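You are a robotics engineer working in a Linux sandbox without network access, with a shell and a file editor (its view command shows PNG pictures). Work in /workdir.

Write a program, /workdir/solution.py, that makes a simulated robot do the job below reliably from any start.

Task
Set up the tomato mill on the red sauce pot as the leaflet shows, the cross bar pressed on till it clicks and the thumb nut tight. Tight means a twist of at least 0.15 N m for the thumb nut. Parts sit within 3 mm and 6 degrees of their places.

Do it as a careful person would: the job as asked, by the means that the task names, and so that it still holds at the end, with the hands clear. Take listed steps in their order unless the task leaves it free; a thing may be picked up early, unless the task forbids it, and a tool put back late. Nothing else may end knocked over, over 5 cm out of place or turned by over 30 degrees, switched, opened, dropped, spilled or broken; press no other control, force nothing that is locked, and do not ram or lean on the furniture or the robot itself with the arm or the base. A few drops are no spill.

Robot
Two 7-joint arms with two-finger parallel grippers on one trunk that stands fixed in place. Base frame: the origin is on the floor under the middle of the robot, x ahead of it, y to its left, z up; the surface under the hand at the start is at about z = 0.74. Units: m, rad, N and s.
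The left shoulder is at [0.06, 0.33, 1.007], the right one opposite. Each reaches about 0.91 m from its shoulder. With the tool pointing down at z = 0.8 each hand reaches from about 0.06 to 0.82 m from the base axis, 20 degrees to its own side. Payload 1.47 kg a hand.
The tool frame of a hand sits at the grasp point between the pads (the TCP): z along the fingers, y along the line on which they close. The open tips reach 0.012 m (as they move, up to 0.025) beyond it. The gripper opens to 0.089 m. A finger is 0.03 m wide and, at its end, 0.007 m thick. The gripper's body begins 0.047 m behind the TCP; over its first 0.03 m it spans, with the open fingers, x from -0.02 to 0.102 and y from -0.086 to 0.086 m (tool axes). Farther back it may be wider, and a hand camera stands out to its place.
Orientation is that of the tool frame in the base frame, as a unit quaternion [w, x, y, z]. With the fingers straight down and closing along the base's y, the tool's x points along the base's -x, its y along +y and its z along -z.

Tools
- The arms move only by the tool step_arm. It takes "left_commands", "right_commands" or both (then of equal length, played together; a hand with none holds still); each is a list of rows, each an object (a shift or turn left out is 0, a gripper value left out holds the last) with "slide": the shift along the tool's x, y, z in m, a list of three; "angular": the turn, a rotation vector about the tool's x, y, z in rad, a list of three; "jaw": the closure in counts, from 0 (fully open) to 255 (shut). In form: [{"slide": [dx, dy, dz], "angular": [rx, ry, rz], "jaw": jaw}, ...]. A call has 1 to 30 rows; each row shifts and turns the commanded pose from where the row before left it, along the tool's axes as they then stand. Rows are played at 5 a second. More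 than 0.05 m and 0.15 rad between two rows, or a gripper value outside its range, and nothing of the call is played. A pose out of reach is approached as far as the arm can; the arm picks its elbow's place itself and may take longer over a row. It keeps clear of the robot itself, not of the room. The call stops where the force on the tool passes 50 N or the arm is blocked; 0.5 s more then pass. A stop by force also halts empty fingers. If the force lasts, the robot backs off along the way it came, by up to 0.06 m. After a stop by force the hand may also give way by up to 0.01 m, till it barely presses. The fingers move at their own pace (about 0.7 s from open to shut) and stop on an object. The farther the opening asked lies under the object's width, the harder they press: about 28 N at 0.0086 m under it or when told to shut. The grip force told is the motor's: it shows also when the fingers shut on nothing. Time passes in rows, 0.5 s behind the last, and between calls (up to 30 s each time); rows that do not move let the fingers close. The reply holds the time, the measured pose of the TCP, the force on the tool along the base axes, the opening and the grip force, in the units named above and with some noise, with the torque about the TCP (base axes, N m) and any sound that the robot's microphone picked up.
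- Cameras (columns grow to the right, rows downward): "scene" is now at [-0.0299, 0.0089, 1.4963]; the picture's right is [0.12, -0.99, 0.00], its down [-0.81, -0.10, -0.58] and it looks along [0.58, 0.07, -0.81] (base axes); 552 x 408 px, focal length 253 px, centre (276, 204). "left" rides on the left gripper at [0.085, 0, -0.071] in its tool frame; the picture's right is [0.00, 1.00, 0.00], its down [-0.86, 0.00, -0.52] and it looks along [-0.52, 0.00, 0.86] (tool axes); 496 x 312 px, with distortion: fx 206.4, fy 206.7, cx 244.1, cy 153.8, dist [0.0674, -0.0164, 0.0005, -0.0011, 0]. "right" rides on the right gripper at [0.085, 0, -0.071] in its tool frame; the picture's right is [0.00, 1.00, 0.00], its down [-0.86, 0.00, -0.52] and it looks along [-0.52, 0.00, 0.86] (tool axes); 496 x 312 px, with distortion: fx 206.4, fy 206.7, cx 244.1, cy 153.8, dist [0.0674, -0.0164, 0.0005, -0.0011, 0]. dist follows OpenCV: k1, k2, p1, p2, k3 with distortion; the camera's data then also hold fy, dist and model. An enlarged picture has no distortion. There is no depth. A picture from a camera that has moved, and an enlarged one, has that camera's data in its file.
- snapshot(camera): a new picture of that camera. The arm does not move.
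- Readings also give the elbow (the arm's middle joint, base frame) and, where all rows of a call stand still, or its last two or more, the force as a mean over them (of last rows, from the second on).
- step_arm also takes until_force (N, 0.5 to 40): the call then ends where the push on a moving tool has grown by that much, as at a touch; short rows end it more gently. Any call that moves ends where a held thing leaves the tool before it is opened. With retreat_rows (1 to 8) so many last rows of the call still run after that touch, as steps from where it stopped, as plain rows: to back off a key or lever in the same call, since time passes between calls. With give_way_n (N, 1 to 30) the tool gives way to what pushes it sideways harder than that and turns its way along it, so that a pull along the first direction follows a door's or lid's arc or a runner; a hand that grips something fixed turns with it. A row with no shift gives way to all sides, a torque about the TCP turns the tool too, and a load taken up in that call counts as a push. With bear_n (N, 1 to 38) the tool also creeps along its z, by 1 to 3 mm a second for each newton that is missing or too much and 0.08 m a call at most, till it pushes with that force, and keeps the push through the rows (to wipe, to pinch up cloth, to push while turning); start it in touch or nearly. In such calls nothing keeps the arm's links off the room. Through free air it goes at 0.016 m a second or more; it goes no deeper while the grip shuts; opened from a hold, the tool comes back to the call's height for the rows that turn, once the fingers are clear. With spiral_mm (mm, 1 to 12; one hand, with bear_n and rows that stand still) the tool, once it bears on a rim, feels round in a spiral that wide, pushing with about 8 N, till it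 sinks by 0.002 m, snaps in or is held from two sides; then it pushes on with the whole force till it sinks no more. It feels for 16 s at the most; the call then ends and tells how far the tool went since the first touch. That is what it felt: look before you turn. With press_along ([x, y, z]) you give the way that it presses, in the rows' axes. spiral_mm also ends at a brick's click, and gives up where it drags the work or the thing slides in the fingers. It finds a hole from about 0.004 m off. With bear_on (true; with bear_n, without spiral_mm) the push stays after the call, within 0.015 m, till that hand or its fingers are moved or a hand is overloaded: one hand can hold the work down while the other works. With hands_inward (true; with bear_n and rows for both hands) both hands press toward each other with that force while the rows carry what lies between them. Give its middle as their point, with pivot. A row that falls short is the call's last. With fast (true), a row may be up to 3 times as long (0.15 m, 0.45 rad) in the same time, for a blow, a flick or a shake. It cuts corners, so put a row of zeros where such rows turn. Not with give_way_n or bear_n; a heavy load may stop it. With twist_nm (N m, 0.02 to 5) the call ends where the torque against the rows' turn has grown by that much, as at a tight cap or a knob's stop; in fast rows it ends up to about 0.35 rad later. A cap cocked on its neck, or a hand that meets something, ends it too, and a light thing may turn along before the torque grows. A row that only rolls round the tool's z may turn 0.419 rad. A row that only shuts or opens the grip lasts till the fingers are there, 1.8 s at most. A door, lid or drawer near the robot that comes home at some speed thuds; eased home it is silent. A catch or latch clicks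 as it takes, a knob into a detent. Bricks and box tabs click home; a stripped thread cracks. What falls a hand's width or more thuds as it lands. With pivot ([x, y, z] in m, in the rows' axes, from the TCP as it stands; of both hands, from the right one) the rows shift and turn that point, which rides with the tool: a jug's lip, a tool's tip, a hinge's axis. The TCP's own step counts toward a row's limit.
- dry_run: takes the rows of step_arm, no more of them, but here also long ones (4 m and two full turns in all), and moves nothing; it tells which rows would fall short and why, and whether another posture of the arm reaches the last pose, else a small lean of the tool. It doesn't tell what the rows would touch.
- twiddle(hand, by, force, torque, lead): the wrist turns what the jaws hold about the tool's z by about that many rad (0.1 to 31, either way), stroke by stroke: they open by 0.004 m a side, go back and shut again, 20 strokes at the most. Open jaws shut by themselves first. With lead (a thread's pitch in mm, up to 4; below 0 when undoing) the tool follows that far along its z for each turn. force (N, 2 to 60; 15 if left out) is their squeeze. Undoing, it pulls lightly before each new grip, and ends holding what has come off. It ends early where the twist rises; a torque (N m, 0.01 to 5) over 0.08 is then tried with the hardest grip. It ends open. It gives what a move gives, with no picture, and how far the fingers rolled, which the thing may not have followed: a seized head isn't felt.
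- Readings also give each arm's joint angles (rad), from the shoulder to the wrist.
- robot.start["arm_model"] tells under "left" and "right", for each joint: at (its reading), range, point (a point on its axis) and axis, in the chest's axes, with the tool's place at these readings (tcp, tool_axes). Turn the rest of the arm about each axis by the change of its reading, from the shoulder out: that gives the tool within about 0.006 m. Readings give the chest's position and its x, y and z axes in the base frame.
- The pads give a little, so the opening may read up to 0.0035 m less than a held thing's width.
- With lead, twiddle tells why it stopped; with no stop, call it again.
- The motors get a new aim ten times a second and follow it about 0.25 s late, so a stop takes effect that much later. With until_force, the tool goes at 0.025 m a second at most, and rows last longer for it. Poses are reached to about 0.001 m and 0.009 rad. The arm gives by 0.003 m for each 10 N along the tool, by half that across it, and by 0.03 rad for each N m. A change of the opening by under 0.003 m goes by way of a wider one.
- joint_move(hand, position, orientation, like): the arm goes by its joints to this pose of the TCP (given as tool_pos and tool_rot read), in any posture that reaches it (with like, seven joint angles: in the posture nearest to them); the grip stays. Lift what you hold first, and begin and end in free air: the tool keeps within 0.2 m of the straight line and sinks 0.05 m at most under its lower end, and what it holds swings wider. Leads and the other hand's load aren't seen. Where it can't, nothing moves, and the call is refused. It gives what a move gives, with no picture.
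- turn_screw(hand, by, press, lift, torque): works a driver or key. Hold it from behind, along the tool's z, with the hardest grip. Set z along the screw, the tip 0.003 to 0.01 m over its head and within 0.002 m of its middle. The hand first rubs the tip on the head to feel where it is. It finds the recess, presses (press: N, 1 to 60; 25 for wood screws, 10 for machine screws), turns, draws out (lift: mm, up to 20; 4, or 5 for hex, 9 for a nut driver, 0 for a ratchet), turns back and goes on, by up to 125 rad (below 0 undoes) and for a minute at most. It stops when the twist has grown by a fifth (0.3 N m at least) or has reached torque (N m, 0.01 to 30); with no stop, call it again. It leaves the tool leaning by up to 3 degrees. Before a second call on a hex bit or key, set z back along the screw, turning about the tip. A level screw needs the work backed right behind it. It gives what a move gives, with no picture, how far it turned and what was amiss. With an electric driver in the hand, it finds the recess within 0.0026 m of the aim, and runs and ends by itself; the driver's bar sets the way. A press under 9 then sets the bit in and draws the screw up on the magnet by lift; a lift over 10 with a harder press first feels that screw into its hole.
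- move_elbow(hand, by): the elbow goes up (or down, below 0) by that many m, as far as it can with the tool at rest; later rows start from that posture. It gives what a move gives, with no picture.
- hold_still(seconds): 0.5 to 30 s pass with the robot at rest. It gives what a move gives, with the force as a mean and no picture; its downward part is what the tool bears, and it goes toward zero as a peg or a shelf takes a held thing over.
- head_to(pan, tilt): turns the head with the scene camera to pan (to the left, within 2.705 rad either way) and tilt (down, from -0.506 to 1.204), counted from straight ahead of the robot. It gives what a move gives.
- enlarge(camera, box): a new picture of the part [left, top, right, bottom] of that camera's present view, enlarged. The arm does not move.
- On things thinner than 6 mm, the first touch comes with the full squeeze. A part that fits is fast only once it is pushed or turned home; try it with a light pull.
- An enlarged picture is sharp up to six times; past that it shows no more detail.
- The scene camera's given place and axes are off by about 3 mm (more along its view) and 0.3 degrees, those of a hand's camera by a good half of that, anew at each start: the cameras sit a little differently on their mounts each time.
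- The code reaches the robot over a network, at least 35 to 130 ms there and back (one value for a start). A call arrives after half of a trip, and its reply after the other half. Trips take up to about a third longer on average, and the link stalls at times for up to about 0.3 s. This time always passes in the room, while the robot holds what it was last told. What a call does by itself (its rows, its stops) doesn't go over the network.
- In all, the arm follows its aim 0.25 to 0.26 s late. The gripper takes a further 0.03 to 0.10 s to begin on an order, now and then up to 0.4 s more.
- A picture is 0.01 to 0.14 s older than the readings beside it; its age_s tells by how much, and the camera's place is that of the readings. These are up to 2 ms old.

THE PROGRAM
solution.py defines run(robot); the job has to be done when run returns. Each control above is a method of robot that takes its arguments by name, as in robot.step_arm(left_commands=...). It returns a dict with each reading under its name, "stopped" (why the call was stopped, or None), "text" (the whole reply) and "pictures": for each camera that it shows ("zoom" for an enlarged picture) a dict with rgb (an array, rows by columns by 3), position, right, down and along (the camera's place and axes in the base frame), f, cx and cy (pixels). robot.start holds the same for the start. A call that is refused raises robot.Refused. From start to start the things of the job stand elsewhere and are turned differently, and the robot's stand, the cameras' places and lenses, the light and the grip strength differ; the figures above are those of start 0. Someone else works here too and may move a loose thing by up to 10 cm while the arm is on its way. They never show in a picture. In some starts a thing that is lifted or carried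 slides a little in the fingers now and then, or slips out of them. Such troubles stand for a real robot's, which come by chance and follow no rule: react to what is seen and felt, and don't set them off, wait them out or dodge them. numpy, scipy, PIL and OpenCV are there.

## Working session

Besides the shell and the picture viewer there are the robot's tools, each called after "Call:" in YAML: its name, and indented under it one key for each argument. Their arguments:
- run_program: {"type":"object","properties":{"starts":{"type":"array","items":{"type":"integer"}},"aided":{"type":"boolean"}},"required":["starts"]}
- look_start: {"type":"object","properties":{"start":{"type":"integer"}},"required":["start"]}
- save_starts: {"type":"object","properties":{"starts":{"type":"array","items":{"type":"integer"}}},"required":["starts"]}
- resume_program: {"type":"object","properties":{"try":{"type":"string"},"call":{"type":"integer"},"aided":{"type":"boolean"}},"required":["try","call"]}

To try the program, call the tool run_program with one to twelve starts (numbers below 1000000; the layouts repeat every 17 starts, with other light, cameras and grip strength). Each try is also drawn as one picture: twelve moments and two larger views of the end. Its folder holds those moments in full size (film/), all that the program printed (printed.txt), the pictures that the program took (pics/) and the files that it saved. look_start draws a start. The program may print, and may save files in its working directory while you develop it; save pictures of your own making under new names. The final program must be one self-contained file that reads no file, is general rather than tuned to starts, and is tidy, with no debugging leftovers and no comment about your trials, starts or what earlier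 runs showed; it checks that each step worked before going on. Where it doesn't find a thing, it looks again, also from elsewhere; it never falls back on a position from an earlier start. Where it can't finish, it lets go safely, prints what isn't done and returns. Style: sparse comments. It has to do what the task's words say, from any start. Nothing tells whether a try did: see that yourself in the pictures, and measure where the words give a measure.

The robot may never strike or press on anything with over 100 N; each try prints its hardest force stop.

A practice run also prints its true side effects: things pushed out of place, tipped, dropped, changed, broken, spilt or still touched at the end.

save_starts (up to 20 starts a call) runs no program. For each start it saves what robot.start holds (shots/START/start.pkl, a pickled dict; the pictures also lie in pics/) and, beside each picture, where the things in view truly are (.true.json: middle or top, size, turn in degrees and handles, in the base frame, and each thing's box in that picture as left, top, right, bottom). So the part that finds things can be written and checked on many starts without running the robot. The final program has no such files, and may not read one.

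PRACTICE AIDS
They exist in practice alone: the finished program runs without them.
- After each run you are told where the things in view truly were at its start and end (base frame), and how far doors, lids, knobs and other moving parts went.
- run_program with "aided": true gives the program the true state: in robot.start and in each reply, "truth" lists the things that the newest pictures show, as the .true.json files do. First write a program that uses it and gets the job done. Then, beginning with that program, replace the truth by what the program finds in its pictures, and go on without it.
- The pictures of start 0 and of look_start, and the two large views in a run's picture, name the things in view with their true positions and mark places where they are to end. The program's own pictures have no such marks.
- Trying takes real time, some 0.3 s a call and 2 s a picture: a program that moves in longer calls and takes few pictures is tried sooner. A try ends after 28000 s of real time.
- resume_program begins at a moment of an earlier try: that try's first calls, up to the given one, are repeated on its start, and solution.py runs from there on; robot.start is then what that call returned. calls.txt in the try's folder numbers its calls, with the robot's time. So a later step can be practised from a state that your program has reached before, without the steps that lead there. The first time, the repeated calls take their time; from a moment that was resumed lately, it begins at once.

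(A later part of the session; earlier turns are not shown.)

```bash
cd /workdir; cat src/10_head.py src/40_survey.py src/60_arm.py
```

```text
"""Sets up the tomato mill on the sauce pot.

Every part is found by matching a model of its shape to the pictures: roughly in the head camera,
then closely in a hand camera. The left hand sets the bowl and stops the crank; the right hand fits the rest.
"""
from contextlib import suppress
from itertools import product

import cv2
import numpy as np
from scipy.sparse.csgraph import dijkstra
from scipy.spatial import cKDTree
from scipy.spatial.transform import Rotation

cv2.setNumThreads(1)

TABLE = 0.74
X, Y, Z = np.eye(3)
MM = 0.001
DEG = np.pi / 180
TURN = 2 * np.pi


class Setback(Exception):
    """A step did not work; it may be tried again."""


# ---------------------------------------------------------------- frames

def rot(vector):
    return cv2.Rodrigues(np.asarray(vector, float))[0]


def rotvec(R):
    return Rotation.from_matrix(R[:3, :3]).as_rotvec()


def frame(p=(0, 0, 0), R=np.eye(3)):
    T = np.eye(4)
    T[:3, :3], T[:3, 3] = R, p
    return T


def spin(angle, axis=Z):
    return frame(R=rot(angle * axis))


def shifted(T, d):
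    return frame(T[:3, 3] + d, T[:3, :3])


def nudge(T, way, turn):
    """The move that shifts the pose T that way and turns it about its own upright."""
    return frame(T[:3, 3] + way, rot(turn * Z)) @ frame(-T[:3, 3])


def inv(T):
    return frame(-T[:3, 3] @ T[:3, :3], T[:3, :3].T)


def place(T, points):
    return (np.reshape(points, (-1, 3)) @ T[:3, :3].T + T[:3, 3]).reshape(np.shape(points))


def dot(a, b):
    return np.einsum("...i,...i", a, b)


def norm(v):
    return np.sqrt(dot(v, v))


def unit(v):
    return v / (norm(v)[..., None] + 1e-12)


def heading(angle):
    return np.stack([np.cos(angle), np.sin(angle), 0 * angle], -1)


def bearing(v):
    return np.arctan2(v[1], v[0])


def wrap(angle, period=TURN):
    return (angle + period / 2) % period - period / 2


def lean(T):
    return np.arccos(np.clip(T[2, 2], -1, 1))


def around(count):
    return np.arange(count) * TURN / count


def spread(span, step):
    return np.arange(-round(span / step), round(span / step) + 1) * step


def grid(*ranges):
    return np.array(list(product(*ranges)), float)


def pointing(yaw, tilt=0.0):
    """Tool axes with the camera side towards yaw, and the fingers down but leaning that way by tilt."""
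    return rot(yaw * Z) @ rot((np.pi - tilt) * Y) @ rot(np.pi * Z)


# ---------------------------------------------------------------- finding the things on the table

def stitch(pictures, axes, region):
    """Joins pictures taken from one spot, at the exposure of the first, into a view with these axes of the region."""
    f, eye = pictures[-1]["f"], pictures[0]["position"]
    local = (region - eye) @ axes
    u = f * local[:, :2] / local[:, 2:]
    middle, size = -u.min(0), np.ptp(u, axis=0).astype(int)
    total, weights = np.zeros((*size[::-1], 3), np.float32), np.zeros(size[::-1], np.float32)

    def lens(f, cx, cy):
        return np.array([[f, 0, cx], [0, f, cy], [0, 0, 1]])

    for picture in pictures:
        H = lens(f, *middle) @ axes.T @ camera_axes(picture) @ np.linalg.inv(lens(picture["f"], picture["cx"], picture["cy"]))
        inside = cv2.distanceTransform(np.pad(np.ones(np.subtract(picture["rgb"].shape[:2], 4), np.uint8), 2), cv2.DIST_L1, 3)
        image, weight = (cv2.warpPerspective(np.float32(layer), H, size) for layer in (picture["rgb"], inside))
        shared = (weight > 3) & (weights > 0)
        if shared.sum() > 500:
            image *= np.median(total[shared] / weights[shared, None] / (image[shared] + 0.5), axis=0)
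        weight *= (picture["f"] / f) ** 8
        total, weights = total + image * weight[..., None], weights + weight
    rgb = np.uint8(np.clip(total / (weights[..., None] + 1e-9), 0, 255))
    return dict(zip(("right", "down", "along"), axes.T), rgb=rgb, position=eye, f=f, cx=middle[0], cy=middle[1])


def resting(name, R, height=TABLE):
    """The pose with these axes in which the part's middle is over the origin and its lowest point at that height."""
    shape = SHAPES[name]
    return frame(-(R @ shape.centre) * [1, 1, 0] + Z * (height - (shape.hull @ R[2]).min()), R)


def tipped(tilt, directions=1):
    return [rot(tilt * DEG * heading(a)) for a in around(directions)]


def postures(name, unusual):
    """The turns in which a part may lie on the table: the usual ones, or those after a fall."""
    if unusual:
        rests, step = {"paddle": (tipped(116, 8), 10), "disc": (tipped(160), 20), "bar": (tipped(90), 3),
                       "crank": (tipped(90, 2) + [rot(155 * DEG * Y)], 8), "nut": (tipped(180), 360)}.get(name, ([], 360))
    elif name in ("spring", "nut"):
        return [np.eye(3)] + [rot(a * Z) @ rot(X * TURN / 4) for a in around(20)]
    else:
        rests = [np.eye(3)] + (tipped(13, 6) if name == "paddle" else [])
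        step = dict(pot=6, bowl=3, board=4, disc=360, paddle=24, bar=3, crank=6)[name]
    span = 180 if name == "bar" else 360
    return [rot(a * DEG * Z) @ R for R in rests for a in np.arange(0, span, step)]


def aloft(name, T):
    """Whether a part at T is up on the pot or the mill, not down on the table."""
    return place(T, SHAPES[name].hull)[:, 2].min() > TABLE + 0.024


def settled(name, T):
    """For a part seen at T: the pose to expect, and how freely a fit may shift and turn it from there."""
    hull = SHAPES[name].hull
    heights = place(T, hull)[:, 2]
    if aloft(name, T):
        return T, [0.01, 0.01, 0.004, 0.05, 0.05, 0.3]
    if name not in ("pot", "bowl", "board") and heights.min() > TABLE + 0.005:
        return T, [0.01, 0.01, 0.003, 0.1, 0.1, 0.5]
    if name == "paddle" or name not in ("pot", "bowl") and np.ptp(heights - hull[:, 2]) > 0.006:
        return shifted(T, (TABLE - heights.min()) * Z), [0.01, 0.01, 0.001, 0.1, 0.1, 0.5]
    return frame([*T[:2, 3], TABLE], rot(bearing(T[:, 0]) * Z)), [0.01, 0.01, 0.0002, 0.003, 0.003, 0.3]


def ramp(values, zero, one):
    return np.clip((values - zero) / (one - zero), 0, 1)


class Overview:
    """A wide view of the table, in which the things are looked for by colour and outline."""

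    # A spot on each thing that shows its colour from every side (mm).
    SPOTS = dict(pot=((115, 0, 72), RED), bowl=((165, 0, 70), BLACK), board=((15, 0, 12), BROWN), disc=((0, 0, 3), METAL),
                 paddle=((0, 0, 20), METAL), bar=((20, 0, 8), METAL), crank=((80, 0, 37), RED), nut=((0, 0, 12), BLACK),
                 spring=((0, 0, 16), COILS))

    def __init__(self, view):
        self.view = view
        log = np.log(cv2.GaussianBlur(view.rgb.astype(np.float32), (0, 0), 1) + 4)
        wood = grid(np.linspace(0.3, 0.8, 40), np.linspace(-0.45, 0.45, 40), [TABLE])
        u = view.project(wood)
        log -= np.median(self.read(log, wood[(u > 0).all(1) & (u < view.size).all(1)]), axis=0)
        self.light, redness, warmth = log.mean(2), log[..., 0] - log[..., 1], log[..., 0] - log[..., 2]
        grey = np.log(view.rgb.astype(np.float32).mean(2) + 50)
        busy = cv2.blur(np.abs(grey - cv2.GaussianBlur(grey, (0, 0), 1.5)), (5, 5))
        busy = cv2.morphologyEx(busy, cv2.MORPH_OPEN, disk(4))
        self.white = (self.light > 0.05) & (warmth < -0.2)
        self.colours = np.stack([ramp(warmth, -0.07, -0.2) * ramp(self.light, -1.5, -1.1), ramp(redness, 0.35, 0.6),
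                                 ramp(self.light, -0.5, -0.95) * ramp(redness, 0.2, 0.1),
                                 ramp(redness, 0.05, 0.15) * ramp(redness, 0.7, 0.5) * ramp(self.light, -0.3, -0.5),
                                 ramp(busy, 0.015, 0.06) * ramp(redness, 0.2, 0.08)], -1)
        self.free = np.ones(self.light.shape, np.uint8)

    def read(self, image, points):
        u = np.clip(self.view.project(points) + 0.5, 0, self.view.size - 1).astype(int)
        return image[u[..., 1], u[..., 0]]

    def claim(self, polygons):
        """Keeps what is seen there from being taken for something else."""
        mask = np.zeros_like(self.free)
        for corners in np.clip(self.view.project(polygons), -9999, 9999).round().astype(np.int32):
            cv2.fillConvexPoly(mask, cv2.convexHull(corners), 1)
        self.free[cv2.dilate(mask, np.ones((5, 5), np.uint8)) > 0] = 0

    def table(self):
        """The table's front, right and left edge. Beyond each it is darker: there is the floor, or the wall's shadow."""
        def edge(start, way, length, span, least):
            steps = np.arange(0, length, MM)[:, None] * way + start
            profile = np.median(self.read(self.light, steps[:, None] + np.linspace(0, 1, 120)[:, None] * span), axis=1)
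            rise = profile[10:] - profile[:-10]
            return steps[rise.argmax() + 5] if rise.max() > least else steps[0]

        return (edge([0.15, -0.4, TABLE], X, 0.2, 0.8 * Y, 0.5)[0], edge([0.32, -0.85, TABLE], Y, 0.45, 0.58 * X, 0.15)[1],
                edge([0.32, 0.85, TABLE], -Y, 0.55, 0.4 * X, 0.3)[1])

    def leaflet(self):
        """The corners of the leaflet, which leans back from its lower edge."""
        mask = cv2.morphologyEx(self.white.astype(np.uint8), cv2.MORPH_OPEN, np.ones((7, 7), np.uint8))
        mask = cv2.morphologyEx(mask, cv2.MORPH_CLOSE, np.ones((9, 9), np.uint8))
        count, labels, stats, middles = cv2.connectedComponentsWithStats(mask)
        area = stats[:, cv2.CC_STAT_AREA] * (self.view.on_level(middles, TABLE)[:, 0] > 0.75) * (np.arange(count) > 0)
        if area.max() < 3000:
            return None
        points = self.view.on_level(np.argwhere(labels == area.argmax())[:, ::-1], TABLE)
        left, right = (points[(points @ [-1, side, 0]).argmax()] for side in (0.7, -0.7))
        along = unit(left - right)
        left, right, up = left + 0.008 * along, right - 0.008 * along, 0.193 * np.cross(along, Z) + 0.265 * Z
        return np.array([left, right, right + up, left + up]) - 0.006 * X

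    def cans(self, table):
        """Columns of points that fill the room of the red-labelled cans at the back."""
        red = cv2.erode((self.colours[..., RED] * self.free > 0.9).astype(np.uint8), np.ones((3, 3), np.uint8))
        points = self.view.on_level(np.argwhere(red)[:, ::-1], TABLE)
        points = np.unique(points[(points[:, 0] > 0.7) & (points[:, 1] > 0.1) & (points[:, 1] < table[2])].round(2), axis=0)
        return points[:, None] + np.arange(0, 0.14, 0.02)[:, None] * Z

    def tint(self, name, T, shifts):
        """How well the colours under the part, shifted from T, are its own."""
        shape = SHAPES[name]
        groups = [shape.cloud[shape.paints == paint][:24] for paint in range(MIXED)]
        shares = []
        for paint, points in enumerate(groups):
            if len(points):
                spots = place(T, points) + shifts[:, None]
                shares.append(np.where(self.read(self.free, spots), self.read(self.colours[..., paint], spots), 0.35).mean(1))
        return np.mean(shares, axis=0)

    def search(self, name, table, others=(), unusual=False, height=TABLE):
        """The likeliest poses of a part, best first, each with its score."""
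        shape, view = SHAPES[name], self.view
        spot, paint = np.array(self.SPOTS[name][0]) * MM, self.SPOTS[name][1]
        likely = cv2.dilate((self.colours[..., paint] * self.free > 0.5).astype(np.uint8), np.ones((3, 3), np.uint8))
        stride = 4 if shape.radius > 0.1 else 3
        pixels = np.argwhere(likely[::stride, ::stride])[:, ::-1] * stride
        trials = []
        for R in postures(name, unusual):
            T = resting(name, R, height)
            shifts = view.on_level(pixels, place(T, spot)[2]) - place(T, spot)
            foot = T[:2, 3] + shifts[:, :2]
            shifts = shifts[(foot > [table[0] + 0.025, table[1]]).all(1) & (foot < [0.98, table[2] - 0.025]).all(1)]
            tints = self.tint(name, T, shifts)
            shifts, tints = shifts[tints > 0.45], tints[tints > 0.45]
            cells = (shifts // 0.12) @ [1, 100, 0]
            for cell in np.unique(cells):
                group, tint = shifts[cells == cell], tints[cells == cell]
                trials.append((tint.max(), shifted(T, group.mean(0)), group - group.mean(0), tint))
        scored = []
        for _, T, shifts, tint in sorted(trials, key=lambda trial: -trial[0])[:150 if shape.radius > 0.12 else 400]:
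            scores = view.sweep(shape, T, shifts, stride - 1) * tint
            scored.append((scores.max(), shifted(T, shifts[scores.argmax()])))
        found, tried = [], []
        for _, T in sorted(scored, key=lambda entry: -entry[0]):
            middle = place(T, shape.centre)
            if len(tried) < 8 and sum(norm(middle - p) < 0.03 for p in tried) < 4:
                tried.append(middle)
                T, doubt = settled(name, T)
                T = fit([view], shape, T, np.minimum(doubt, [1, 1, 0.001, 1, 1, 1]), reaches=(5, 3, 2))
                share = max(agreement([view], shape, T)[0], agreement([view], shape, T, others)[0] - 0.05)
                found.append((share * self.tint(name, T, np.zeros((1, 3)))[0], T))
        return sorted(found, key=lambda entry: -entry[0])


# ---------------------------------------------------------------- moving an arm

class Arm:
    """One arm with its gripper and camera. aim is the pose last commanded; held is the name of the part it holds."""

    def __init__(self, robot, readings, side):
        self.robot, self.readings, self.side = robot, readings, side
        self.chain, self.mount = Chain(robot.start, side), np.zeros(6)
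        self.camera = robot.start["pictures"][side]
        self.aim = self.pose
        self.eye = inv(self.aim) @ View(self.camera).pose
        self.held, self.grasp, self.taken, self.width, self.snapped = None, None, None, 0, False

    def read(self, key):
        return np.array(self.readings[self.side + "_" + key])

    @property
    def pose(self):
        return frame(self.read("tool_pos"), Rotation.from_quat(np.roll(self.read("tool_rot"), -1)).as_matrix())

    @property
    def gap(self):
        return max(float(self.read("finger_gap")), 0.0)

    def call(self, control, **arguments):
        reply = getattr(self.robot, control)(**arguments)
        self.readings.update(reply)
        self.snapped |= "snap" in reply["text"] or "click" in reply["text"]
        if reply["stopped"]:
            self.aim = self.pose
        if self.held and (self.gap < 0.4 * self.width or "left the tool" in str(reply["stopped"])):
            name, self.held = self.held, None
            raise Setback(f"the {name} slipped out of the hand")
        return reply

    def play(self, rows, **guards):
        """Plays rows; tells whether the last of them was reached."""
        for first in range(0, len(rows), 30):
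            if self.call("step_arm", **{self.side + "_commands": rows[first:first + 30]}, **guards)["stopped"]:
                return False
        return True

    def slide(self, goal, step=0.02, still=1, **guards):
        """Moves the tool straight to goal; tells whether it got there."""
        way, turn = goal[:3, 3] - self.aim[:3, 3], rotvec(inv(self.aim) @ goal)
        count = int(max(norm(way) / step, norm(turn) / 0.12)) + 1
        rows = [dict(slide=(way @ self.aim[:3, :3] @ rot(turn * i / count) / count).tolist(), angular=(turn / count).tolist())
                for i in range(count)]
        self.aim = goal
        return self.play(rows + [{}] * still, **guards)

    def shift(self, way, **options):
        return self.slide(shifted(self.aim, way), **options)

    def steer(self, spot):
        """Brings the tool over spot, by its readings."""
        for _ in range(3):
            self.shift(0.8 * (spot - self.pose[:3, 3]) * [1, 1, 0], still=2)
            if norm((spot - self.pose[:3, 3])[:2]) < 0.35 * MM:
                break

    def swing(self, goal, q, splits=3):
        """Moves to goal by the joints, into the posture q. A wide or refused move is made in two halves."""
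        now = self.read("joint angles")
        if not splits or abs(q - now).max() < (1.6 if self.held else 3):
            try:
                quaternion = np.roll(Rotation.from_matrix(goal[:3, :3]).as_quat(), 1)
                self.aim, before = goal, self.aim
                self.call("joint_move", hand=self.side, position=goal[:3, 3].tolist(), orientation=quaternion.tolist(),
                          like=q.tolist())
                if norm((self.pose - goal)[:3, 3]) < 0.008 and norm(rotvec(inv(self.pose) @ goal)) < 0.06:
                    return
                self.aim, splits = self.pose, 0
            except self.robot.Refused:
                self.aim = before
        if not splits:
            raise Setback(f"the {self.side} arm did not get where it was sent")
        middle = (now + q) / 2
        self.swing(self.chain.forward(middle[None])[0][0], middle, splits - 1)
        self.swing(goal, q, splits - 1)

    def open(self, gap):
        self.held = None
        if abs(gap - self.gap) > 1.5 * MM or self.read("grasp_force") > 5:
            self.play([dict(jaw=int(np.clip(255 * (1 - gap / OPEN), 0, 255))), {}])

    def shut(self):
        self.play([dict(jaw=255), {}])

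    def photo(self, points, margin):
        """An enlarged view of the points and that much round them."""
        camera, local = self.camera, place(inv(self.pose @ self.eye), points)
        size = np.array(camera["rgb"].shape[1::-1])
        u = (local[:, :2] / np.maximum(local[:, 2:], 0.02)).clip(-1.3, 1.3)
        u = u * (1 + 0.05 * (u * u).sum(1, keepdims=True)) * camera["f"] + [camera["cx"], camera["cy"]]
        border = margin * camera["f"] / max(np.median(local[:, 2]), 0.05)
        low, high = (u.min(0) - border).clip(0, size), (u.max(0) + border).clip(0, size)
        box = size * np.clip(((high - low) / size).max(), 0.17, 1)
        low = ((low + high - box) / 2).clip(0, size - box)
        picture = self.robot.enlarge(camera=self.side, box=[int(n) for n in (*low, *(low + box))])["pictures"]["zoom"]
        return View(picture, self.mount, place(self.pose, finger_faces(self.gap)))

    def load(self):
        """Points of the held part in the tool frame."""
        hull = SHAPES[self.held].hull
        return place(self.grasp, hull[::len(hull) // 400 + 1])

    def outline(self):
        """Points on the arm and its hand, for the other arm to keep off."""
        balls = self.chain.links(self.read("joint angles")[None])[0]
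        directions = unit(grid((-1, 0, 1), (-1, 0, 1), (-1, 0, 1)))
        corners = place(self.pose, hand_corners(self.gap)).reshape(-1, 3)
        return np.vstack([(balls[:, None] + LINK * directions).reshape(-1, 3), corners])

    def choose(self, options, obstacles, count=1, care=0.0):
        """Ranks options of (cost, tool poses, finger gap) by reach and clearance.

        Gives the best of them as (cost, index, joint angles at the first pose).
        """
        if not options:
            return []
        poses = np.array([option[1] for option in options])
        costs, postures = np.full(len(poses), np.inf), np.zeros((len(poses), 7))
        for swivel in SWIVELS if self.side == "right" else SWIVELS[:1]:
            q, good = self.chain.solve(poses.reshape(-1, 4, 4), swivel)
            cost = np.full(len(q), np.inf)
            cost[good] = obstacles.of_links(self.chain.links(q[good])) + 0.5 * ramp(q[good, 3], 0.7, 0.45)
            q = q.reshape(len(poses), -1, 7)
            cost = cost.reshape(len(poses), -1).max(1) + 0.2 * swivel + 100 * (np.ptp(q[..., 6], axis=1) > 2)
            cost += 0.05 * norm(q[:, 0] - self.read("joint angles"))
            postures[cost < costs], costs = q[cost < costs, 0], np.minimum(cost, costs)
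        costs += [option[0] for option in options]
        ranked = []
        for i in np.argsort(costs):
            if costs[i] > (ranked[count - 1][0] if len(ranked) >= count else 50):
                break
            cost = costs[i] + max(obstacles.of_hand(pose, options[i][2], care) for pose in poses[i])
            if cost < 50:
                ranked = sorted(ranked + [(cost, i, postures[i])], key=lambda entry: entry[0])
        return ranked[:count]

    def hazard(self, postures, ends, obstacles):
        """The cost of passing through each posture; the farther it is from both ends of the way, the more room it needs."""
        tools = self.chain.forward(postures)[0]
        gaps = np.array([obstacles.to_hand(T, self.gap).min() for T in tools])
        if self.held:
            gaps = np.minimum(gaps, obstacles.gaps(np.array([place(T, self.load()) for T in tools]), 0.055).min(1) - 2 * MM)
        room = np.minimum(0.12 * norm(postures[:, None] - ends).min(1), 0.032)
        return 3 * (room / np.maximum(gaps, MM) - 0.6).clip(0) ** 2 + obstacles.of_links(self.chain.links(postures))

    def detours(self, T, swivel, wall):
        """Poses beside and over T by which to leave or approach it, each with its posture."""
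        beside = T[:3, 3] + np.vstack([0 * Z, -0.06 * T[:3, 2], 0.06 * heading(around(6)) + 0.01 * Z])
        spots = [beside[1:]]
        for height in (0.95, 1.01, 1.08):
            raised = np.maximum(beside, [0, wall + 0.08 + 1.5 * (height - 0.95), height])
            out = (raised - 0.25 * T[:3, 2] - self.chain.shoulder) * [1, 1, 0]
            spots.append(raised - unit(out) * (norm(out) - 0.67 + 0.6 * (height - 0.95)).clip(0)[:, None])
        poses = np.array([frame(p, T[:3, :3]) for p in np.unique(np.vstack(spots).round(2), axis=0)])
        q, good = self.chain.solve(poses, swivel)
        return list(zip(poses[good], q[good]))

    def route(self, goal, q, obstacles):
        """The cost and the stops of the best way to goal. A leg is checked only once it is part of the most promising way."""
        now = self.read("joint angles")
        stops = [(self.aim, now), (goal, q)]
        stops += self.detours(self.aim, now[2], obstacles.wall) + self.detours(goal, q[2], obstacles.wall)
        postures = np.array([stop[1] for stop in stops])
        hazards = np.r_[0, 0, self.hazard(postures[2:], postures[:2], obstacles)]
        lengths = norm(postures[:, None] - postures)
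        costs, checked = 0.4 + 0.1 * lengths + np.maximum(hazards[:, None], hazards), np.eye(len(stops), dtype=bool)
        while True:
            hopes = np.where(checked, costs, (1.2 * costs + 0.2) * (checked.sum() < 400))
            totals, onward = dijkstra(hopes, indices=1, return_predecessors=True)
            path = [0]
            while path[-1] != 1:
                path.append(onward[path[-1]])
            legs = [leg for leg in zip(path, path[1:]) if not checked[leg]]
            if not legs:
                return totals[0], [stops[i] for i in path[1:]]
            for i, j in legs:
                way = np.linspace(postures[i], postures[j], int(lengths[i, j] / 0.05) + 3)[1:-1]
                hazard = self.hazard(way, postures[:2], obstacles).max()
                costs[i, j] = costs[j, i] = max(costs[i, j], 0.4 + 0.1 * lengths[i, j] + hazard)
                checked[i, j] = checked[j, i] = True

    def travel(self, goal, q, obstacles):
        for stop in self.route(goal, q, obstacles)[1]:
            self.swing(*stop)
```

```bash
cd /workdir; cat src/20_shapes.py; cat dev/tail.py dev/mk.sh dev/drops.sh dev/rep.py dev/sm.py
```

```text
# ---------------------------------------------------------------- shapes of the things

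METAL, RED, BLACK, BROWN, COILS, MIXED = range(6)


def resample(line, step):
    """Cuts each leg of a line (or of a stack of lines) into pieces no longer than step."""
    legs = [np.linspace(a, b, int(np.max(norm(b - a)) / step) + 1, endpoint=False) for a, b in zip(line, line[1:])]
    return np.concatenate(legs + [line[-1:]])


def ring(radius, z, count=48, centre=(0, 0)):
    return heading(np.linspace(0, TURN, count + 1)) * radius + [*centre, z]


def oblong(x0, x1, y0, y1):
    return np.array([[x0, y0], [x1, y0], [x1, y1], [x0, y1]], float)


class Shape:
    """A surface with its outline model. It is built in millimetres; finish() turns it into metres."""

    def __init__(self, step):
        self.step = step
        self.faces, self.paints, self.links, self.creases = [], [], [], []

    def skin(self, grid, paint, smooth=True):
        a, b, c, d = (g.reshape(-1, 3) for g in (grid[:-1, :-1], grid[:-1, 1:], grid[1:, 1:], grid[1:, :-1]))
        self.faces += [np.stack([a, b, c], 1), np.stack([a, c, d], 1)]
        self.paints += [paint] * (2 * len(a))
        if smooth:
            grid = resample(grid, self.step)
            across = np.gradient(grid, axis=1)
            if np.allclose(grid[:, 0], grid[:, -1]):
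                across[:, 0] = across[:, -1] = grid[:, 1] - grid[:, -2]
            g = np.concatenate([grid, unit(np.cross(across, np.gradient(grid, axis=0)))], -1)
            self.links += [np.stack(pair, 2).reshape(-1, 2, 6) for pair in ((g[:, :-1], g[:, 1:]), (g[:-1], g[1:]))]

    def crease(self, line):
        line = resample(np.asarray(line, float), self.step)
        self.creases.append(np.stack([(line[1:] + line[:-1]) / 2, unit(line[1:] - line[:-1])], 1))

    def lathe(self, profile, paint, count=16, T=np.eye(4)):
        """Turns a profile of (radius, height) about z; its sharp corners become creases."""
        profile = np.array(profile, float)
        legs = unit(np.diff(profile, axis=0))
        corners = [0, *(1 + np.flatnonzero(dot(legs[1:], legs[:-1]) < 0.75)), len(legs)]
        for i, j in zip(corners, corners[1:]):
            run = profile[i:j + 1]
            self.skin(place(T, [ring(r, z, count) for r, z in run]), paint, np.ptp(run[:, 1]) > 0)
        for r, z in profile[corners]:
            if r > 0:
                self.crease(place(T, ring(r, z, 3 * count)))

    def prism(self, outline, z0, z1, paint, T=np.eye(4)):
        loop = np.vstack([outline, outline[:1]])
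        middle = 0 * loop + outline.mean(0)
        grid = place(T, [np.c_[xy, [z] * len(xy)] for xy, z in ((middle, z0), (loop, z0), (loop, z1), (middle, z1))])
        self.skin(grid, paint, False)
        for line in (grid[1], grid[2], *grid[1:3, 1:].swapaxes(0, 1)):
            self.crease(line)

    def tube(self, curve, radius, paint):
        """A round wire along a curve that is nowhere upright."""
        side = unit(np.cross(Z, np.gradient(curve, axis=0)))
        self.skin(curve[:, None] + side[:, None] * ring(radius, 0, 6)[:, :1] + Z * ring(radius, 0, 6)[:, 1:2], paint)

    def finish(self):
        faces = np.concatenate(self.faces) * MM
        area = norm(np.cross(faces[:, 1] - faces[:, 0], faces[:, 2] - faces[:, 0])) / 2
        self.faces, paints, area = faces[area > 1e-9], np.array(self.paints)[area > 1e-9], area[area > 1e-9]
        self.links = np.concatenate(self.links + [np.zeros((0, 2, 6))]) * np.repeat([MM, 1], 3)
        self.creases = np.concatenate(self.creases + [np.zeros((0, 2, 3))]) * [[MM], [1]]
        random = np.random.default_rng(0)
        picks = random.choice(len(area), int(area.sum() / (1.5 * self.step * MM) ** 2), p=area / area.sum())
        self.cloud = (self.faces[picks] * random.dirichlet([1, 1, 1], len(picks))[..., None]).sum(1)
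        self.paints = paints[picks]
        self.hull = np.vstack([self.cloud, self.creases[::2, 0]])
        self.centre = (self.hull.min(0) + self.hull.max(0)) / 2
        self.radius = norm(self.hull - self.centre).max()
        return self

    def outline(self, eye):
        """Points of all edges seen from eye, hidden or not, with the direction across each edge."""
        facing = dot(eye - self.links[..., :3], self.links[..., 3:])
        turning = facing[:, 0] * facing[:, 1] < 0
        (a, b), facing = self.links[turning].swapaxes(0, 1), facing[turning]
        t = facing[:, :1] / (facing[:, :1] - facing[:, 1:])
        mix = a + t * (b - a)
        bulge = t * (1 - t) / 2 * dot((b - a)[:, :3], (b - a)[:, 3:])[:, None]
        points, tangents = self.creases.swapaxes(0, 1)
        return (np.vstack([mix[:, :3] + bulge * unit(mix[:, 3:]), points]),
                unit(np.vstack([mix[:, 3:], np.cross(tangents, points - eye)])))


def make_pot():
    s = Shape(5)
    s.skin(np.array([ring(r, z, 40) for r, z in ((0, 0), (70, 0), (81.5, 2.5), (89, 25.2), (89.9, 99.2))]), MIXED)
    s.tube(ring(87.6, 99.2, 96), 1.6, RED)
    grip = np.array([[84, -30.3, 70], [105.6, -25.8, 71.4], [110.6, -24.5, 71.7], [114.3, -20.8, 72], [115.6, -15.8, 72]])
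    for angle in around(2):
        s.tube(place(spin(angle), np.vstack([grip, grip[::-1] * [1, -1, 1]])), 4.5, RED)
    return s.finish()


def make_bowl():
    s = Shape(3.5)
    s.lathe([(53.6, 3.7), (59.6, 3.7)], METAL, 40)
    s.skin(np.array([ring(r, z, 40) for r, z in ((60.6, 0), (60.6, 13), (94.8, 76.7))]), METAL)
    s.tube(ring(94.8, 77.7, 128), 1.05, METAL)
    for side in (1, -1):
        s.prism(oblong(-11.6, 11.6, 93 * side, 113 * side), 78, 83, METAL)
        s.lathe([(3, 83), (3, 94), (2.6, 95.5), (1.5, 96.6), (0, 97)], METAL, 10, frame([0, 103 * side, 0]))
    for angle in (60, 180, 300):
        s.prism(oblong(75, 98.5, -7.8, 7.8), 36.2, 38, METAL, spin(angle * DEG))
        s.prism(oblong(96.7, 98.5, -7.8, 7.8), 29, 36.2, METAL, spin(angle * DEG))
    s.prism(oblong(92, 118.4, -8.5, 8.5), 68.7, 70.7, METAL)
    s.lathe([(0, 118.4), (8.4, 118.4), (10.4, 150), (11, 185), (10.5, 196), (8, 201), (0, 202.5)], BLACK, 12,
            frame([0, 0, 69.7], rot(Y * TURN / 4)))
    return s.finish()


def make_disc():
    s = Shape(2.5)
    s.lathe([(0, 0), (58, 0), (58, 3), (7, 3)], METAL, 32)
    s.lathe([(7, 3), (7, 20), (5, 22), (0, 22)], METAL)
    return s.finish()


def make_paddle():
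    s = Shape(2)
    s.lathe([(7, 0), (12, 0), (12, 26.5), (10.7, 28), (4.9, 28)], METAL)
    s.lathe([(4.9, 28), (4.9, 40.3), (10.8, 40.3), (10.8, 42.8), (4.9, 42.8), (4.9, 95), (0, 95)], METAL)
    s.prism(oblong(-3.5, 3.5, -3.5, 3.5), 95, 106, METAL)
    s.lathe([(2.85, 106), (2.85, 119), (2, 120), (0, 120)], METAL, 10)
    t = np.linspace(0, 1, 49)
    blade = np.array([heading(t * 336 * DEG) * r + np.outer(3.7 + 21 * t, Z) for r in (12, 55.2)])
    s.skin(blade, METAL, False)
    for line in (blade[1], blade[:, 0], blade[:, -1]):
        s.crease(line)
    return s.finish()


def make_spring():
    s = Shape(2)
    t = np.linspace(0, 1, 105)
    for curve in (ring(7.25, 0.9, 16), ring(7.25, 32.3, 16), heading(t * 6.5 * TURN) * 7.25 + np.outer(0.9 + 31.4 * t, Z)):
        s.tube(curve, 1.25, COILS)
    return s.finish()


def make_bar():
    s = Shape(2)
    s.prism(oblong(-113, 113, -12, 12), 0, 8, METAL)
    for (x, r), z in product(((-103, 3.65), (0, 5.65), (103, 3.65)), (0, 8)):
        s.crease(ring(r, z, 24, (x, 0)))
    return s.finish()


def make_crank():
    s = Shape(2)
    s.prism(oblong(-10.6, 91, -11, 11), 0, 12, METAL)
    s.prism(oblong(-4.2, 4.2, -4.2, 4.2), 0, 12, METAL)
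    s.lathe([(6, 12), (6.7, 18), (12.2, 29), (12.5, 31), (12.5, 42), (12.2, 44.2), (10, 46.2), (5, 48.3), (0, 49.4)], RED, 16,
            frame([79.8, 0, 0]))
    return s.finish()


def make_nut():
    s = Shape(1.5)
    s.lathe([(3, 0), (8, 0), (8, 4.5)], BLACK)
    lobes = 1 + 0.04 * np.cos(8 * np.linspace(0, TURN, 49))[:, None] * [1, 1, 0]
    rings = np.array([ring(r, z) * lobes for r, z in ((8, 4.3), (12.5, 6), (12.5, 17), (12.2, 17.7), (8, 18.7), (0, 19.2))])
    s.skin(rings, BLACK, False)
    s.skin(rings[1:3], BLACK)
    s.crease(rings[1])
    s.crease(rings[3])
    return s.finish()


def make_board():
    s = Shape(3)
    s.prism(oblong(-110, 110, -45, 45), 0, 12, BROWN)
    for x, r in ((-45, 6), (75, 4.5)):
        s.lathe([(r, 12), (r, 28), (0, 28)], BROWN, 10, frame([x, 0, 0]))
    return s.finish()


SHAPES = dict(pot=make_pot(), bowl=make_bowl(), board=make_board(), disc=make_disc(), paddle=make_paddle(),
              spring=make_spring(), bar=make_bar(), crank=make_crank(), nut=make_nut())




# ================= dev logging
import pickle, time, traceback, builtins, os
_LOG = open('log.txt', 'w'); _TR = {}; _REC = []; _J = []
def _w(*a):
    _LOG.write(('%.0f ' % _J[0].readings['t'] if _J else '') + ' '.join(str(x) for x in a) + '\n'); _LOG.flush()
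def print(*a):
    _w('>>>', *a)
    if str(a[0]).startswith(('Not done', 'The mill')): builtins.print(str(a)[:40])
def _show(T): return '(%.1f,%.1f,%.1f) y%.1f l%.1f' % (*(T[:3, 3] * 1000), bearing(T[:, 0]) / DEG, lean(T) / DEG)
def _err(name, T):
    t = _TR.get(name)
    if not t: return ''
    y = t['yaw'] * DEG; c = np.array(t['centre'], float); m = place(T, SHAPES[name].centre)
    if name == 'bowl': y += TURN / 4; c -= 0.052 * heading(y); m = place(T, 0.04 * Z)
    if name == 'crank': c -= 0.041 * heading(y); m = place(T, 0.02 * Z)
    dy = wrap(bearing(T[:, 0]) - y, np.pi if name in ('pot', 'bar') else TURN) / DEG if name in ('pot', 'bowl', 'paddle', 'bar', 'crank') else 0
    return 'ERR(%.1f,%.1f,%.1f) dy%.1f tilt%d' % (*(m - c)[:2] * 1000, (place(T, SHAPES[name].hull)[:, 2].min() - t['foot_top_z'][0]) * 1000, dy, t['tilt'])
class _Proxy:
    def __init__(s, r): s._r = r; s.start = r.start; s.Refused = r.Refused; s.n = 0
    def __getattr__(s, k):
        f = getattr(s._r, k)
        def g(**kw):
            s.n += 1
            try: o = f(**kw)
            except s.Refused as e: s.n -= 1; _w('REFUSED', k, str(e)[:200]); raise
            for t in o.get('truth', []) if o.get('pictures') else []: _TR[t['name'].split()[-1]] = t
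            extra = [l[:150] for l in o['text'].split('\n') if not l.startswith(('t:', 'left', 'right', 'chest', 'head', 'taken', 'stops so', 'zoom', 'scene', 'truth'))]
            if k not in ('enlarge', 'snapshot'):
                h = kw.get('hand') or ('left' if 'left_commands' in kw else 'right')
                _LOG.write('    #%d %s %s t%.1f p%s F%s M%s gap %.1f q3 %.2f %s\n' % (s.n, k, h[0], o['t'], np.round(np.array(o[h + '_tool_pos']) * 1000, 1).tolist(), o[h + '_wrist_force'], o[h + '_wrist_torque'], o[h + '_finger_gap'] * 1000, o[h + '_joint angles'][2], extra or ''))
                if _J and _J[0].wall is not None and k in ('step_arm', 'joint_move'):
                    a = getattr(_J[0], h); c = a.chain.links(np.array([o[h + '_joint angles']]))[0][:, 1].min() - LINK - _J[0].wall
                    if c < 0.008: _w('NEARWALL %.1f' % (c * 1000))
                    if k == 'joint_move' and abs(np.array(o[h + '_joint angles']) - kw['like']).max() > 0.15: _w('POSTURE', np.round(kw['like'], 2), o[h + '_joint angles'])
            return o
        return g
def _vd(v): return dict(png=cv2.imencode('.png', v.rgb)[1], f=v.f, middle=v.middle, nominal=v.nominal, mount=v.mount.copy(), fingers=v.fingers)
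def _rec(kind, **k):
    _REC.append(dict(kind=kind, t=_J[0].readings['t'], truth=dict(_TR), **k)); pickle.dump(_REC[-1], open('rec.pkl', 'ab'))
def _wrap(cls, name, after=None, before=None):
    f = getattr(cls, name)
    def g(self, *a, **k):
        t = time.process_time(); ctx = before(self, *a, **k) if before else None
        try: r = f(self, *a, **k)
        except Setback as e:
            if after: after(self, e, ctx, time.process_time() - t, *a, **k)
            raise
        if after: after(self, r, ctx, time.process_time() - t, *a, **k)
        return r
    setattr(cls, name, g)
_AG = []; _agreement = agreement
def agreement(views, shape, T, others=()):
    r = _agreement(views, shape, T, others); _AG.append((r, T, views)); del _AG[:-8]; return r
def _after_match(s, r, ctx, dt, arm, name, views, starts, shifts, step):
    sh, T, _ = _AG[-1]
    _w('MATCH#%d' % len(_REC), name, 'FAIL' if isinstance(r, Setback) else 'ok', np.round(sh, 2), _show(T), _err(name, T), 'cpu%.0f' % dt, np.round(arm.mount * 1000, 1) if len(views) > 2 else '')
    _rec('match', name=name, views=[_vd(v) for v in views], guess=ctx.get(name), T=T, things=ctx, fitted=list(s.fitted), nstarts=len(starts))
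_wrap(Scene, 'match', _after_match, lambda s, *a: dict(s.things))
def _after_hand(s, r, ctx, dt, arm):
    name, G = ctx; T = arm.pose @ arm.grasp; d = arm.grasp @ inv(G); pv = (TIP - 0.008) * Z
    _w('HAND#%d' % len(_REC), name, 'FAIL' if isinstance(r, Setback) else 'ok', [round(float(a[0][0]), 2) for a in _AG[-4:]], 'd', np.round((place(d, pv) - pv) * 1000, 1), np.round(rotvec(d) / DEG, 1), _show(T), _err(name, T), 'cpu%.0f' % dt)
    _rec('hand', name=name, views=[_vd(v) for v in _AG[-1][2]], guess=arm.pose @ G, T=T, tool=arm.pose, things=dict(s.things))
_wrap(Scene, 'look_in_hand', _after_hand, lambda s, arm: (arm.held, arm.grasp.copy()))
def _after_last(label):
    def f(s, r, ctx, dt, arm, name, *a):
        sh, T, views = _AG[-1]; nm = name if label == 'GRASP' else 'pot' if name == 'bowl' else 'bowl'
        _w(label + '#%d' % len(_REC), nm, r if isinstance(r, Setback) else 'ok' if r is None or np.allclose(r, np.eye(4)) else 'MOVED', np.round(sh, 2), _show(T), _err(nm, T), 'gap %.1f' % (arm.gap * 1000))
        _rec(label, name=nm, views=[_vd(views[-1])], T=T, tool=arm.pose, things=dict(s.things))
    return f
_wrap(Job, 'grasp', _after_last('GRASP')); _wrap(Job, 'check_base', _after_last('BASE'))
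_wrap(Job, 'holds', lambda s, r, c, dt, arm, name, T, m=False: (not r or dt > 5) and _w('HOLDS', name, m, len(r), 'cpu%.0f' % dt))
def _after_plan(s, r, ctx, dt, arm, name, holds, goals, rise):
    makeshift = rise == 0.06
    if not holds: return
    if r: P = r[0] @ inv(r[1]); _w('PLAN', name, 'makeshift' * makeshift, 'tilt %.0f pitch %.0f yaw %.0f gap %.0f q' % (np.arccos(-P[2, 2]) / DEG, np.arccos(np.clip(-r[1][2, 2], -1, 1)) / DEG, bearing(P[:, 0]) / DEG, r[3] * 1000), np.round(r[4], 2), 'cpu%.0f' % dt)
    else: _w('PLAN', name, 'makeshift' * makeshift, 'NONE cpu%.0f' % dt)
_wrap(Job, 'plan', _after_plan)
def _after_route(s, r, ctx, dt, goal, q, ob):
    if r[0] > 6 or dt > 6:
        _w('ROUTE#%d cpu%.0f cost %.0f stops %d held %s from %s to %s' % (len(_REC), dt, r[0], len(r[1]), s.held, _show(s.aim), _show(goal)))
        _rec('route', name=s.side, q0=s.read('joint angles'), aim=s.aim, goal=goal, q=q, wall=ob.wall, cloud=ob.cloud.astype('f4'), held=s.held, grasp=s.grasp, gap=s.gap)
_wrap(Arm, 'route', _after_route)
_wrap(Scene, 'survey', lambda s, r, c, dt: _w('SURVEY', np.round(s.table, 3), 'cpu%.0f' % dt, *['\n      %s %s %s' % (n, _show(T), _err(n, T)) for n, T in s.things.items()]))
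_wrap(Scene, 'sightings', lambda s, r, c, dt, o, n: (_w('SIGHT#%d' % len(_REC), n, [_show(T) + _err(n, T) for T in r], 'cpu%.0f' % dt), _rec('sight', name=n, views=[_vd(o.view)], things=dict(s.things), table=s.table, backdrop=s.backdrop, T=r[0] if r else np.eye(4))))
for _n in ('install', 'put_on', 'insert', 'click', 'set_aside', 'rake', 'turn_over', 'from_above', 'bring_pot', 'drag', 'tighten', 'centre', 'back_off'):
    _wrap(Scene if _n == 'from_above' else Job, _n, None, lambda s, *a, _n=_n: _w('--', _n, *[x for x in a if isinstance(x, str)], 'call', s.robot.n))
_wrap(Job, 'persist', None, lambda s, step, *a: pickle.dump(dict(n=s.robot.n, step=(step.__name__, *a), mounts=(s.left.mount, s.right.mount), **{k: getattr(s, k) for k in ('things', 'fitted', 'table', 'wall', 'fixtures', 'backdrop')}), open('state.pkl', 'ab')))
_init = Scene.__init__
_RESUME = None
def _init2(s, robot):
    if _RESUME:
        import base64, zlib
        st, start = pickle.loads(zlib.decompress(base64.b64decode(_RESUME))); now = robot.start; robot.start = start; robot.n = st['n']
    _init(s, robot); _J.append(s)
    if _RESUME:
        s.readings.update(now); s.left.aim, s.right.aim = s.left.pose, s.right.pose
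        s.left.mount[:], s.right.mount[:] = st['mounts']
        for k in ('things', 'fitted', 'table', 'wall', 'fixtures', 'backdrop'): setattr(s, k, st[k])
        _p = s.persist; go = []
        def persist(step, *a):
            go.append(1)
            if len(go) > st['idx']: _p(step, *a)
        s.persist = persist
Scene.__init__ = _init2
_DROPS = {}
_TODO = []
def _drop(s, arm, name, where):
    if '%s-%s' % (name, where) not in _TODO: return
    _TODO.remove('%s-%s' % (name, where)); g = np.random.default_rng(); R = rot(g.uniform(0, 0.45 if where == 'table' else 0.2) * heading(g.uniform(0, TURN)))
    if where == 'table': d = 0.05 * unit((s.things['pot'] - arm.aim)[:3, 3] * [1, 1, 0]) * 0 + g.uniform(0.06, 0.14) * Z
    else: d = g.uniform(0.03, 0.065) * heading(bearing((arm.chain.shoulder - arm.aim[:3, 3])) + g.uniform(-1, 1)) + 0.02 * Z
    _w('DROP', name, where, np.round(d * 1000)); arm.shift(d); arm.slide(frame(arm.aim[:3, 3], R @ arm.aim[:3, :3])); arm.open(arm.width + 0.015); arm.shut()
    raise Setback('the %s was let fall' % name)
_wrap(Job, 'put_on', None, lambda s, arm, name: _drop(s, arm, name, 'table'))
_wrap(Job, 'check_base', None, lambda s, arm, name: _drop(s, arm, name, 'mill'))
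_fh = Scene.from_head
Scene.from_head = lambda s: (s.park(s.left), s.park(s.right), s.from_above())[2] if 'above' in _TODO else _fh(s)
def _flip(s, arm, name):
    if name == 'bar' and 'flip' in _TODO: _TODO.remove('flip'); arm.shift(0.15 * Z); s.turn_over(); raise Setback('flipped')
_wrap(Job, 'put_on', None, _flip)
_rummage = rummage
def rummage(views, shape, others, spots, step, floor):
    t = time.process_time(); V = [_vd(v) for v in views]; r = _rummage(views, shape, others, spots, step, floor); n = [k for k in SHAPES if SHAPES[k] is shape][0]
    _w('RUMMAGE#%d' % len(_REC), n, len(spots), np.round(_agreement(views, shape, r[0], others), 2), _show(r[0]), _err(n, r[0]), 'cpu%.0f' % (time.process_time() - t))
    _rec('rummage', name=n, views=V, T=r[0], things=dict(_J[0].things), spots=spots, step=step); return r
_run = run
def run(robot):
    try: _run(_Proxy(robot))
    except Exception: _w(traceback.format_exc()); builtins.print(traceback.format_exc()[-700:])
    import resource; _w('END cpu %.0f rss %d' % (time.process_time(), resource.getrusage(0).ru_maxrss // 1000), *['\n      %s %s' % (n, {k: t[k] for k in ('centre', 'yaw', 'tilt', 'foot_top_z')}) for n, t in _TR.items()])
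#!/bin/bash
cd /workdir; cat src/*.py > solution.py; [ "$1" = clean ] || cat dev/tail.py >> solution.py; python3 -m py_compile solution.py && wc -l solution.py
#!/bin/bash
# usage: drops.sh "{0:'spring-mill crank-table'}"
cd /workdir; dev/mk.sh; python3 - "$1" <<'P'
import sys; s=open('solution.py').read(); open('solution.py','w').write(s.replace('_DROPS = {}','_DROPS = '+sys.argv[1]))
P
import re
def rep(path,name,body):
    s=open(path).read()
    m=re.search(r'^( *)(def|class) %s\b'%name,s,re.M); ind=m.group(1)
    e=re.search(r'\n\n+(?=%s)'%('|'.join(' '*k+r'\S' for k in range(0,len(ind)+1,4))+r'|\Z'),s[m.start():])
    open(path,'w').write(s[:m.start()]+body.strip('\n')+s[m.start()+e.start():])
def sub(path,a,b):
    s=open(path).read(); assert s.count(a)==1,(s.count(a),a); open(path,'w').write(s.replace(a,b))
import sys,re,glob
for r in sys.argv[1:]:
  for f in sorted(glob.glob('/workdir/runs/%s*/log.txt'%r)):
    L=open(f).read().split('\n'); print('==',f.split('/')[-2],'L%d'%(int(re.search(r'start(\d+)',f).group(1))%17)); ins=[]; part=''; n0=None
    for l in L:
        m=re.match(r'\d+ -- put_on (\w+)',l)
        if m: part=m.group(1)
        if n0 is not None and l.startswith('    #'): n0+=1
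        elif n0 is not None and not 'NEARWALL' in l: ins.append('%s:%d'%(part[:3],n0)); n0=None
        if '-- insert' in l: n0=0
        if l.startswith('    #'):
            if re.search(r'heard: (?!snap)|blocked|passed 50|left the tool|fell short',l): print('   ',l[4:40],l[l.find("['")if "['" in l else l.find('["'):][:130])
            continue
        if l.startswith('      ') or 'POSTURE' in l: continue
        e=re.search(r'ERR\((.*?),(.*?),(.*?)\)',l); big=e and 'SIGHT' not in l and max(abs(float(e.group(1))),abs(float(e.group(2))))>(5 if 'HAND' in l and 'bowl' in l else 2.6)
        if big or re.search(r'>>>|MOVED|FAIL|NONE|REFUSED|NEARWALL|ROUTE|DROP|RUMMAGE|SIGHT|-- (rake|set_aside)|Error|File|END',l): print(l[:165])
    print('   inserts',' '.join(ins))
```

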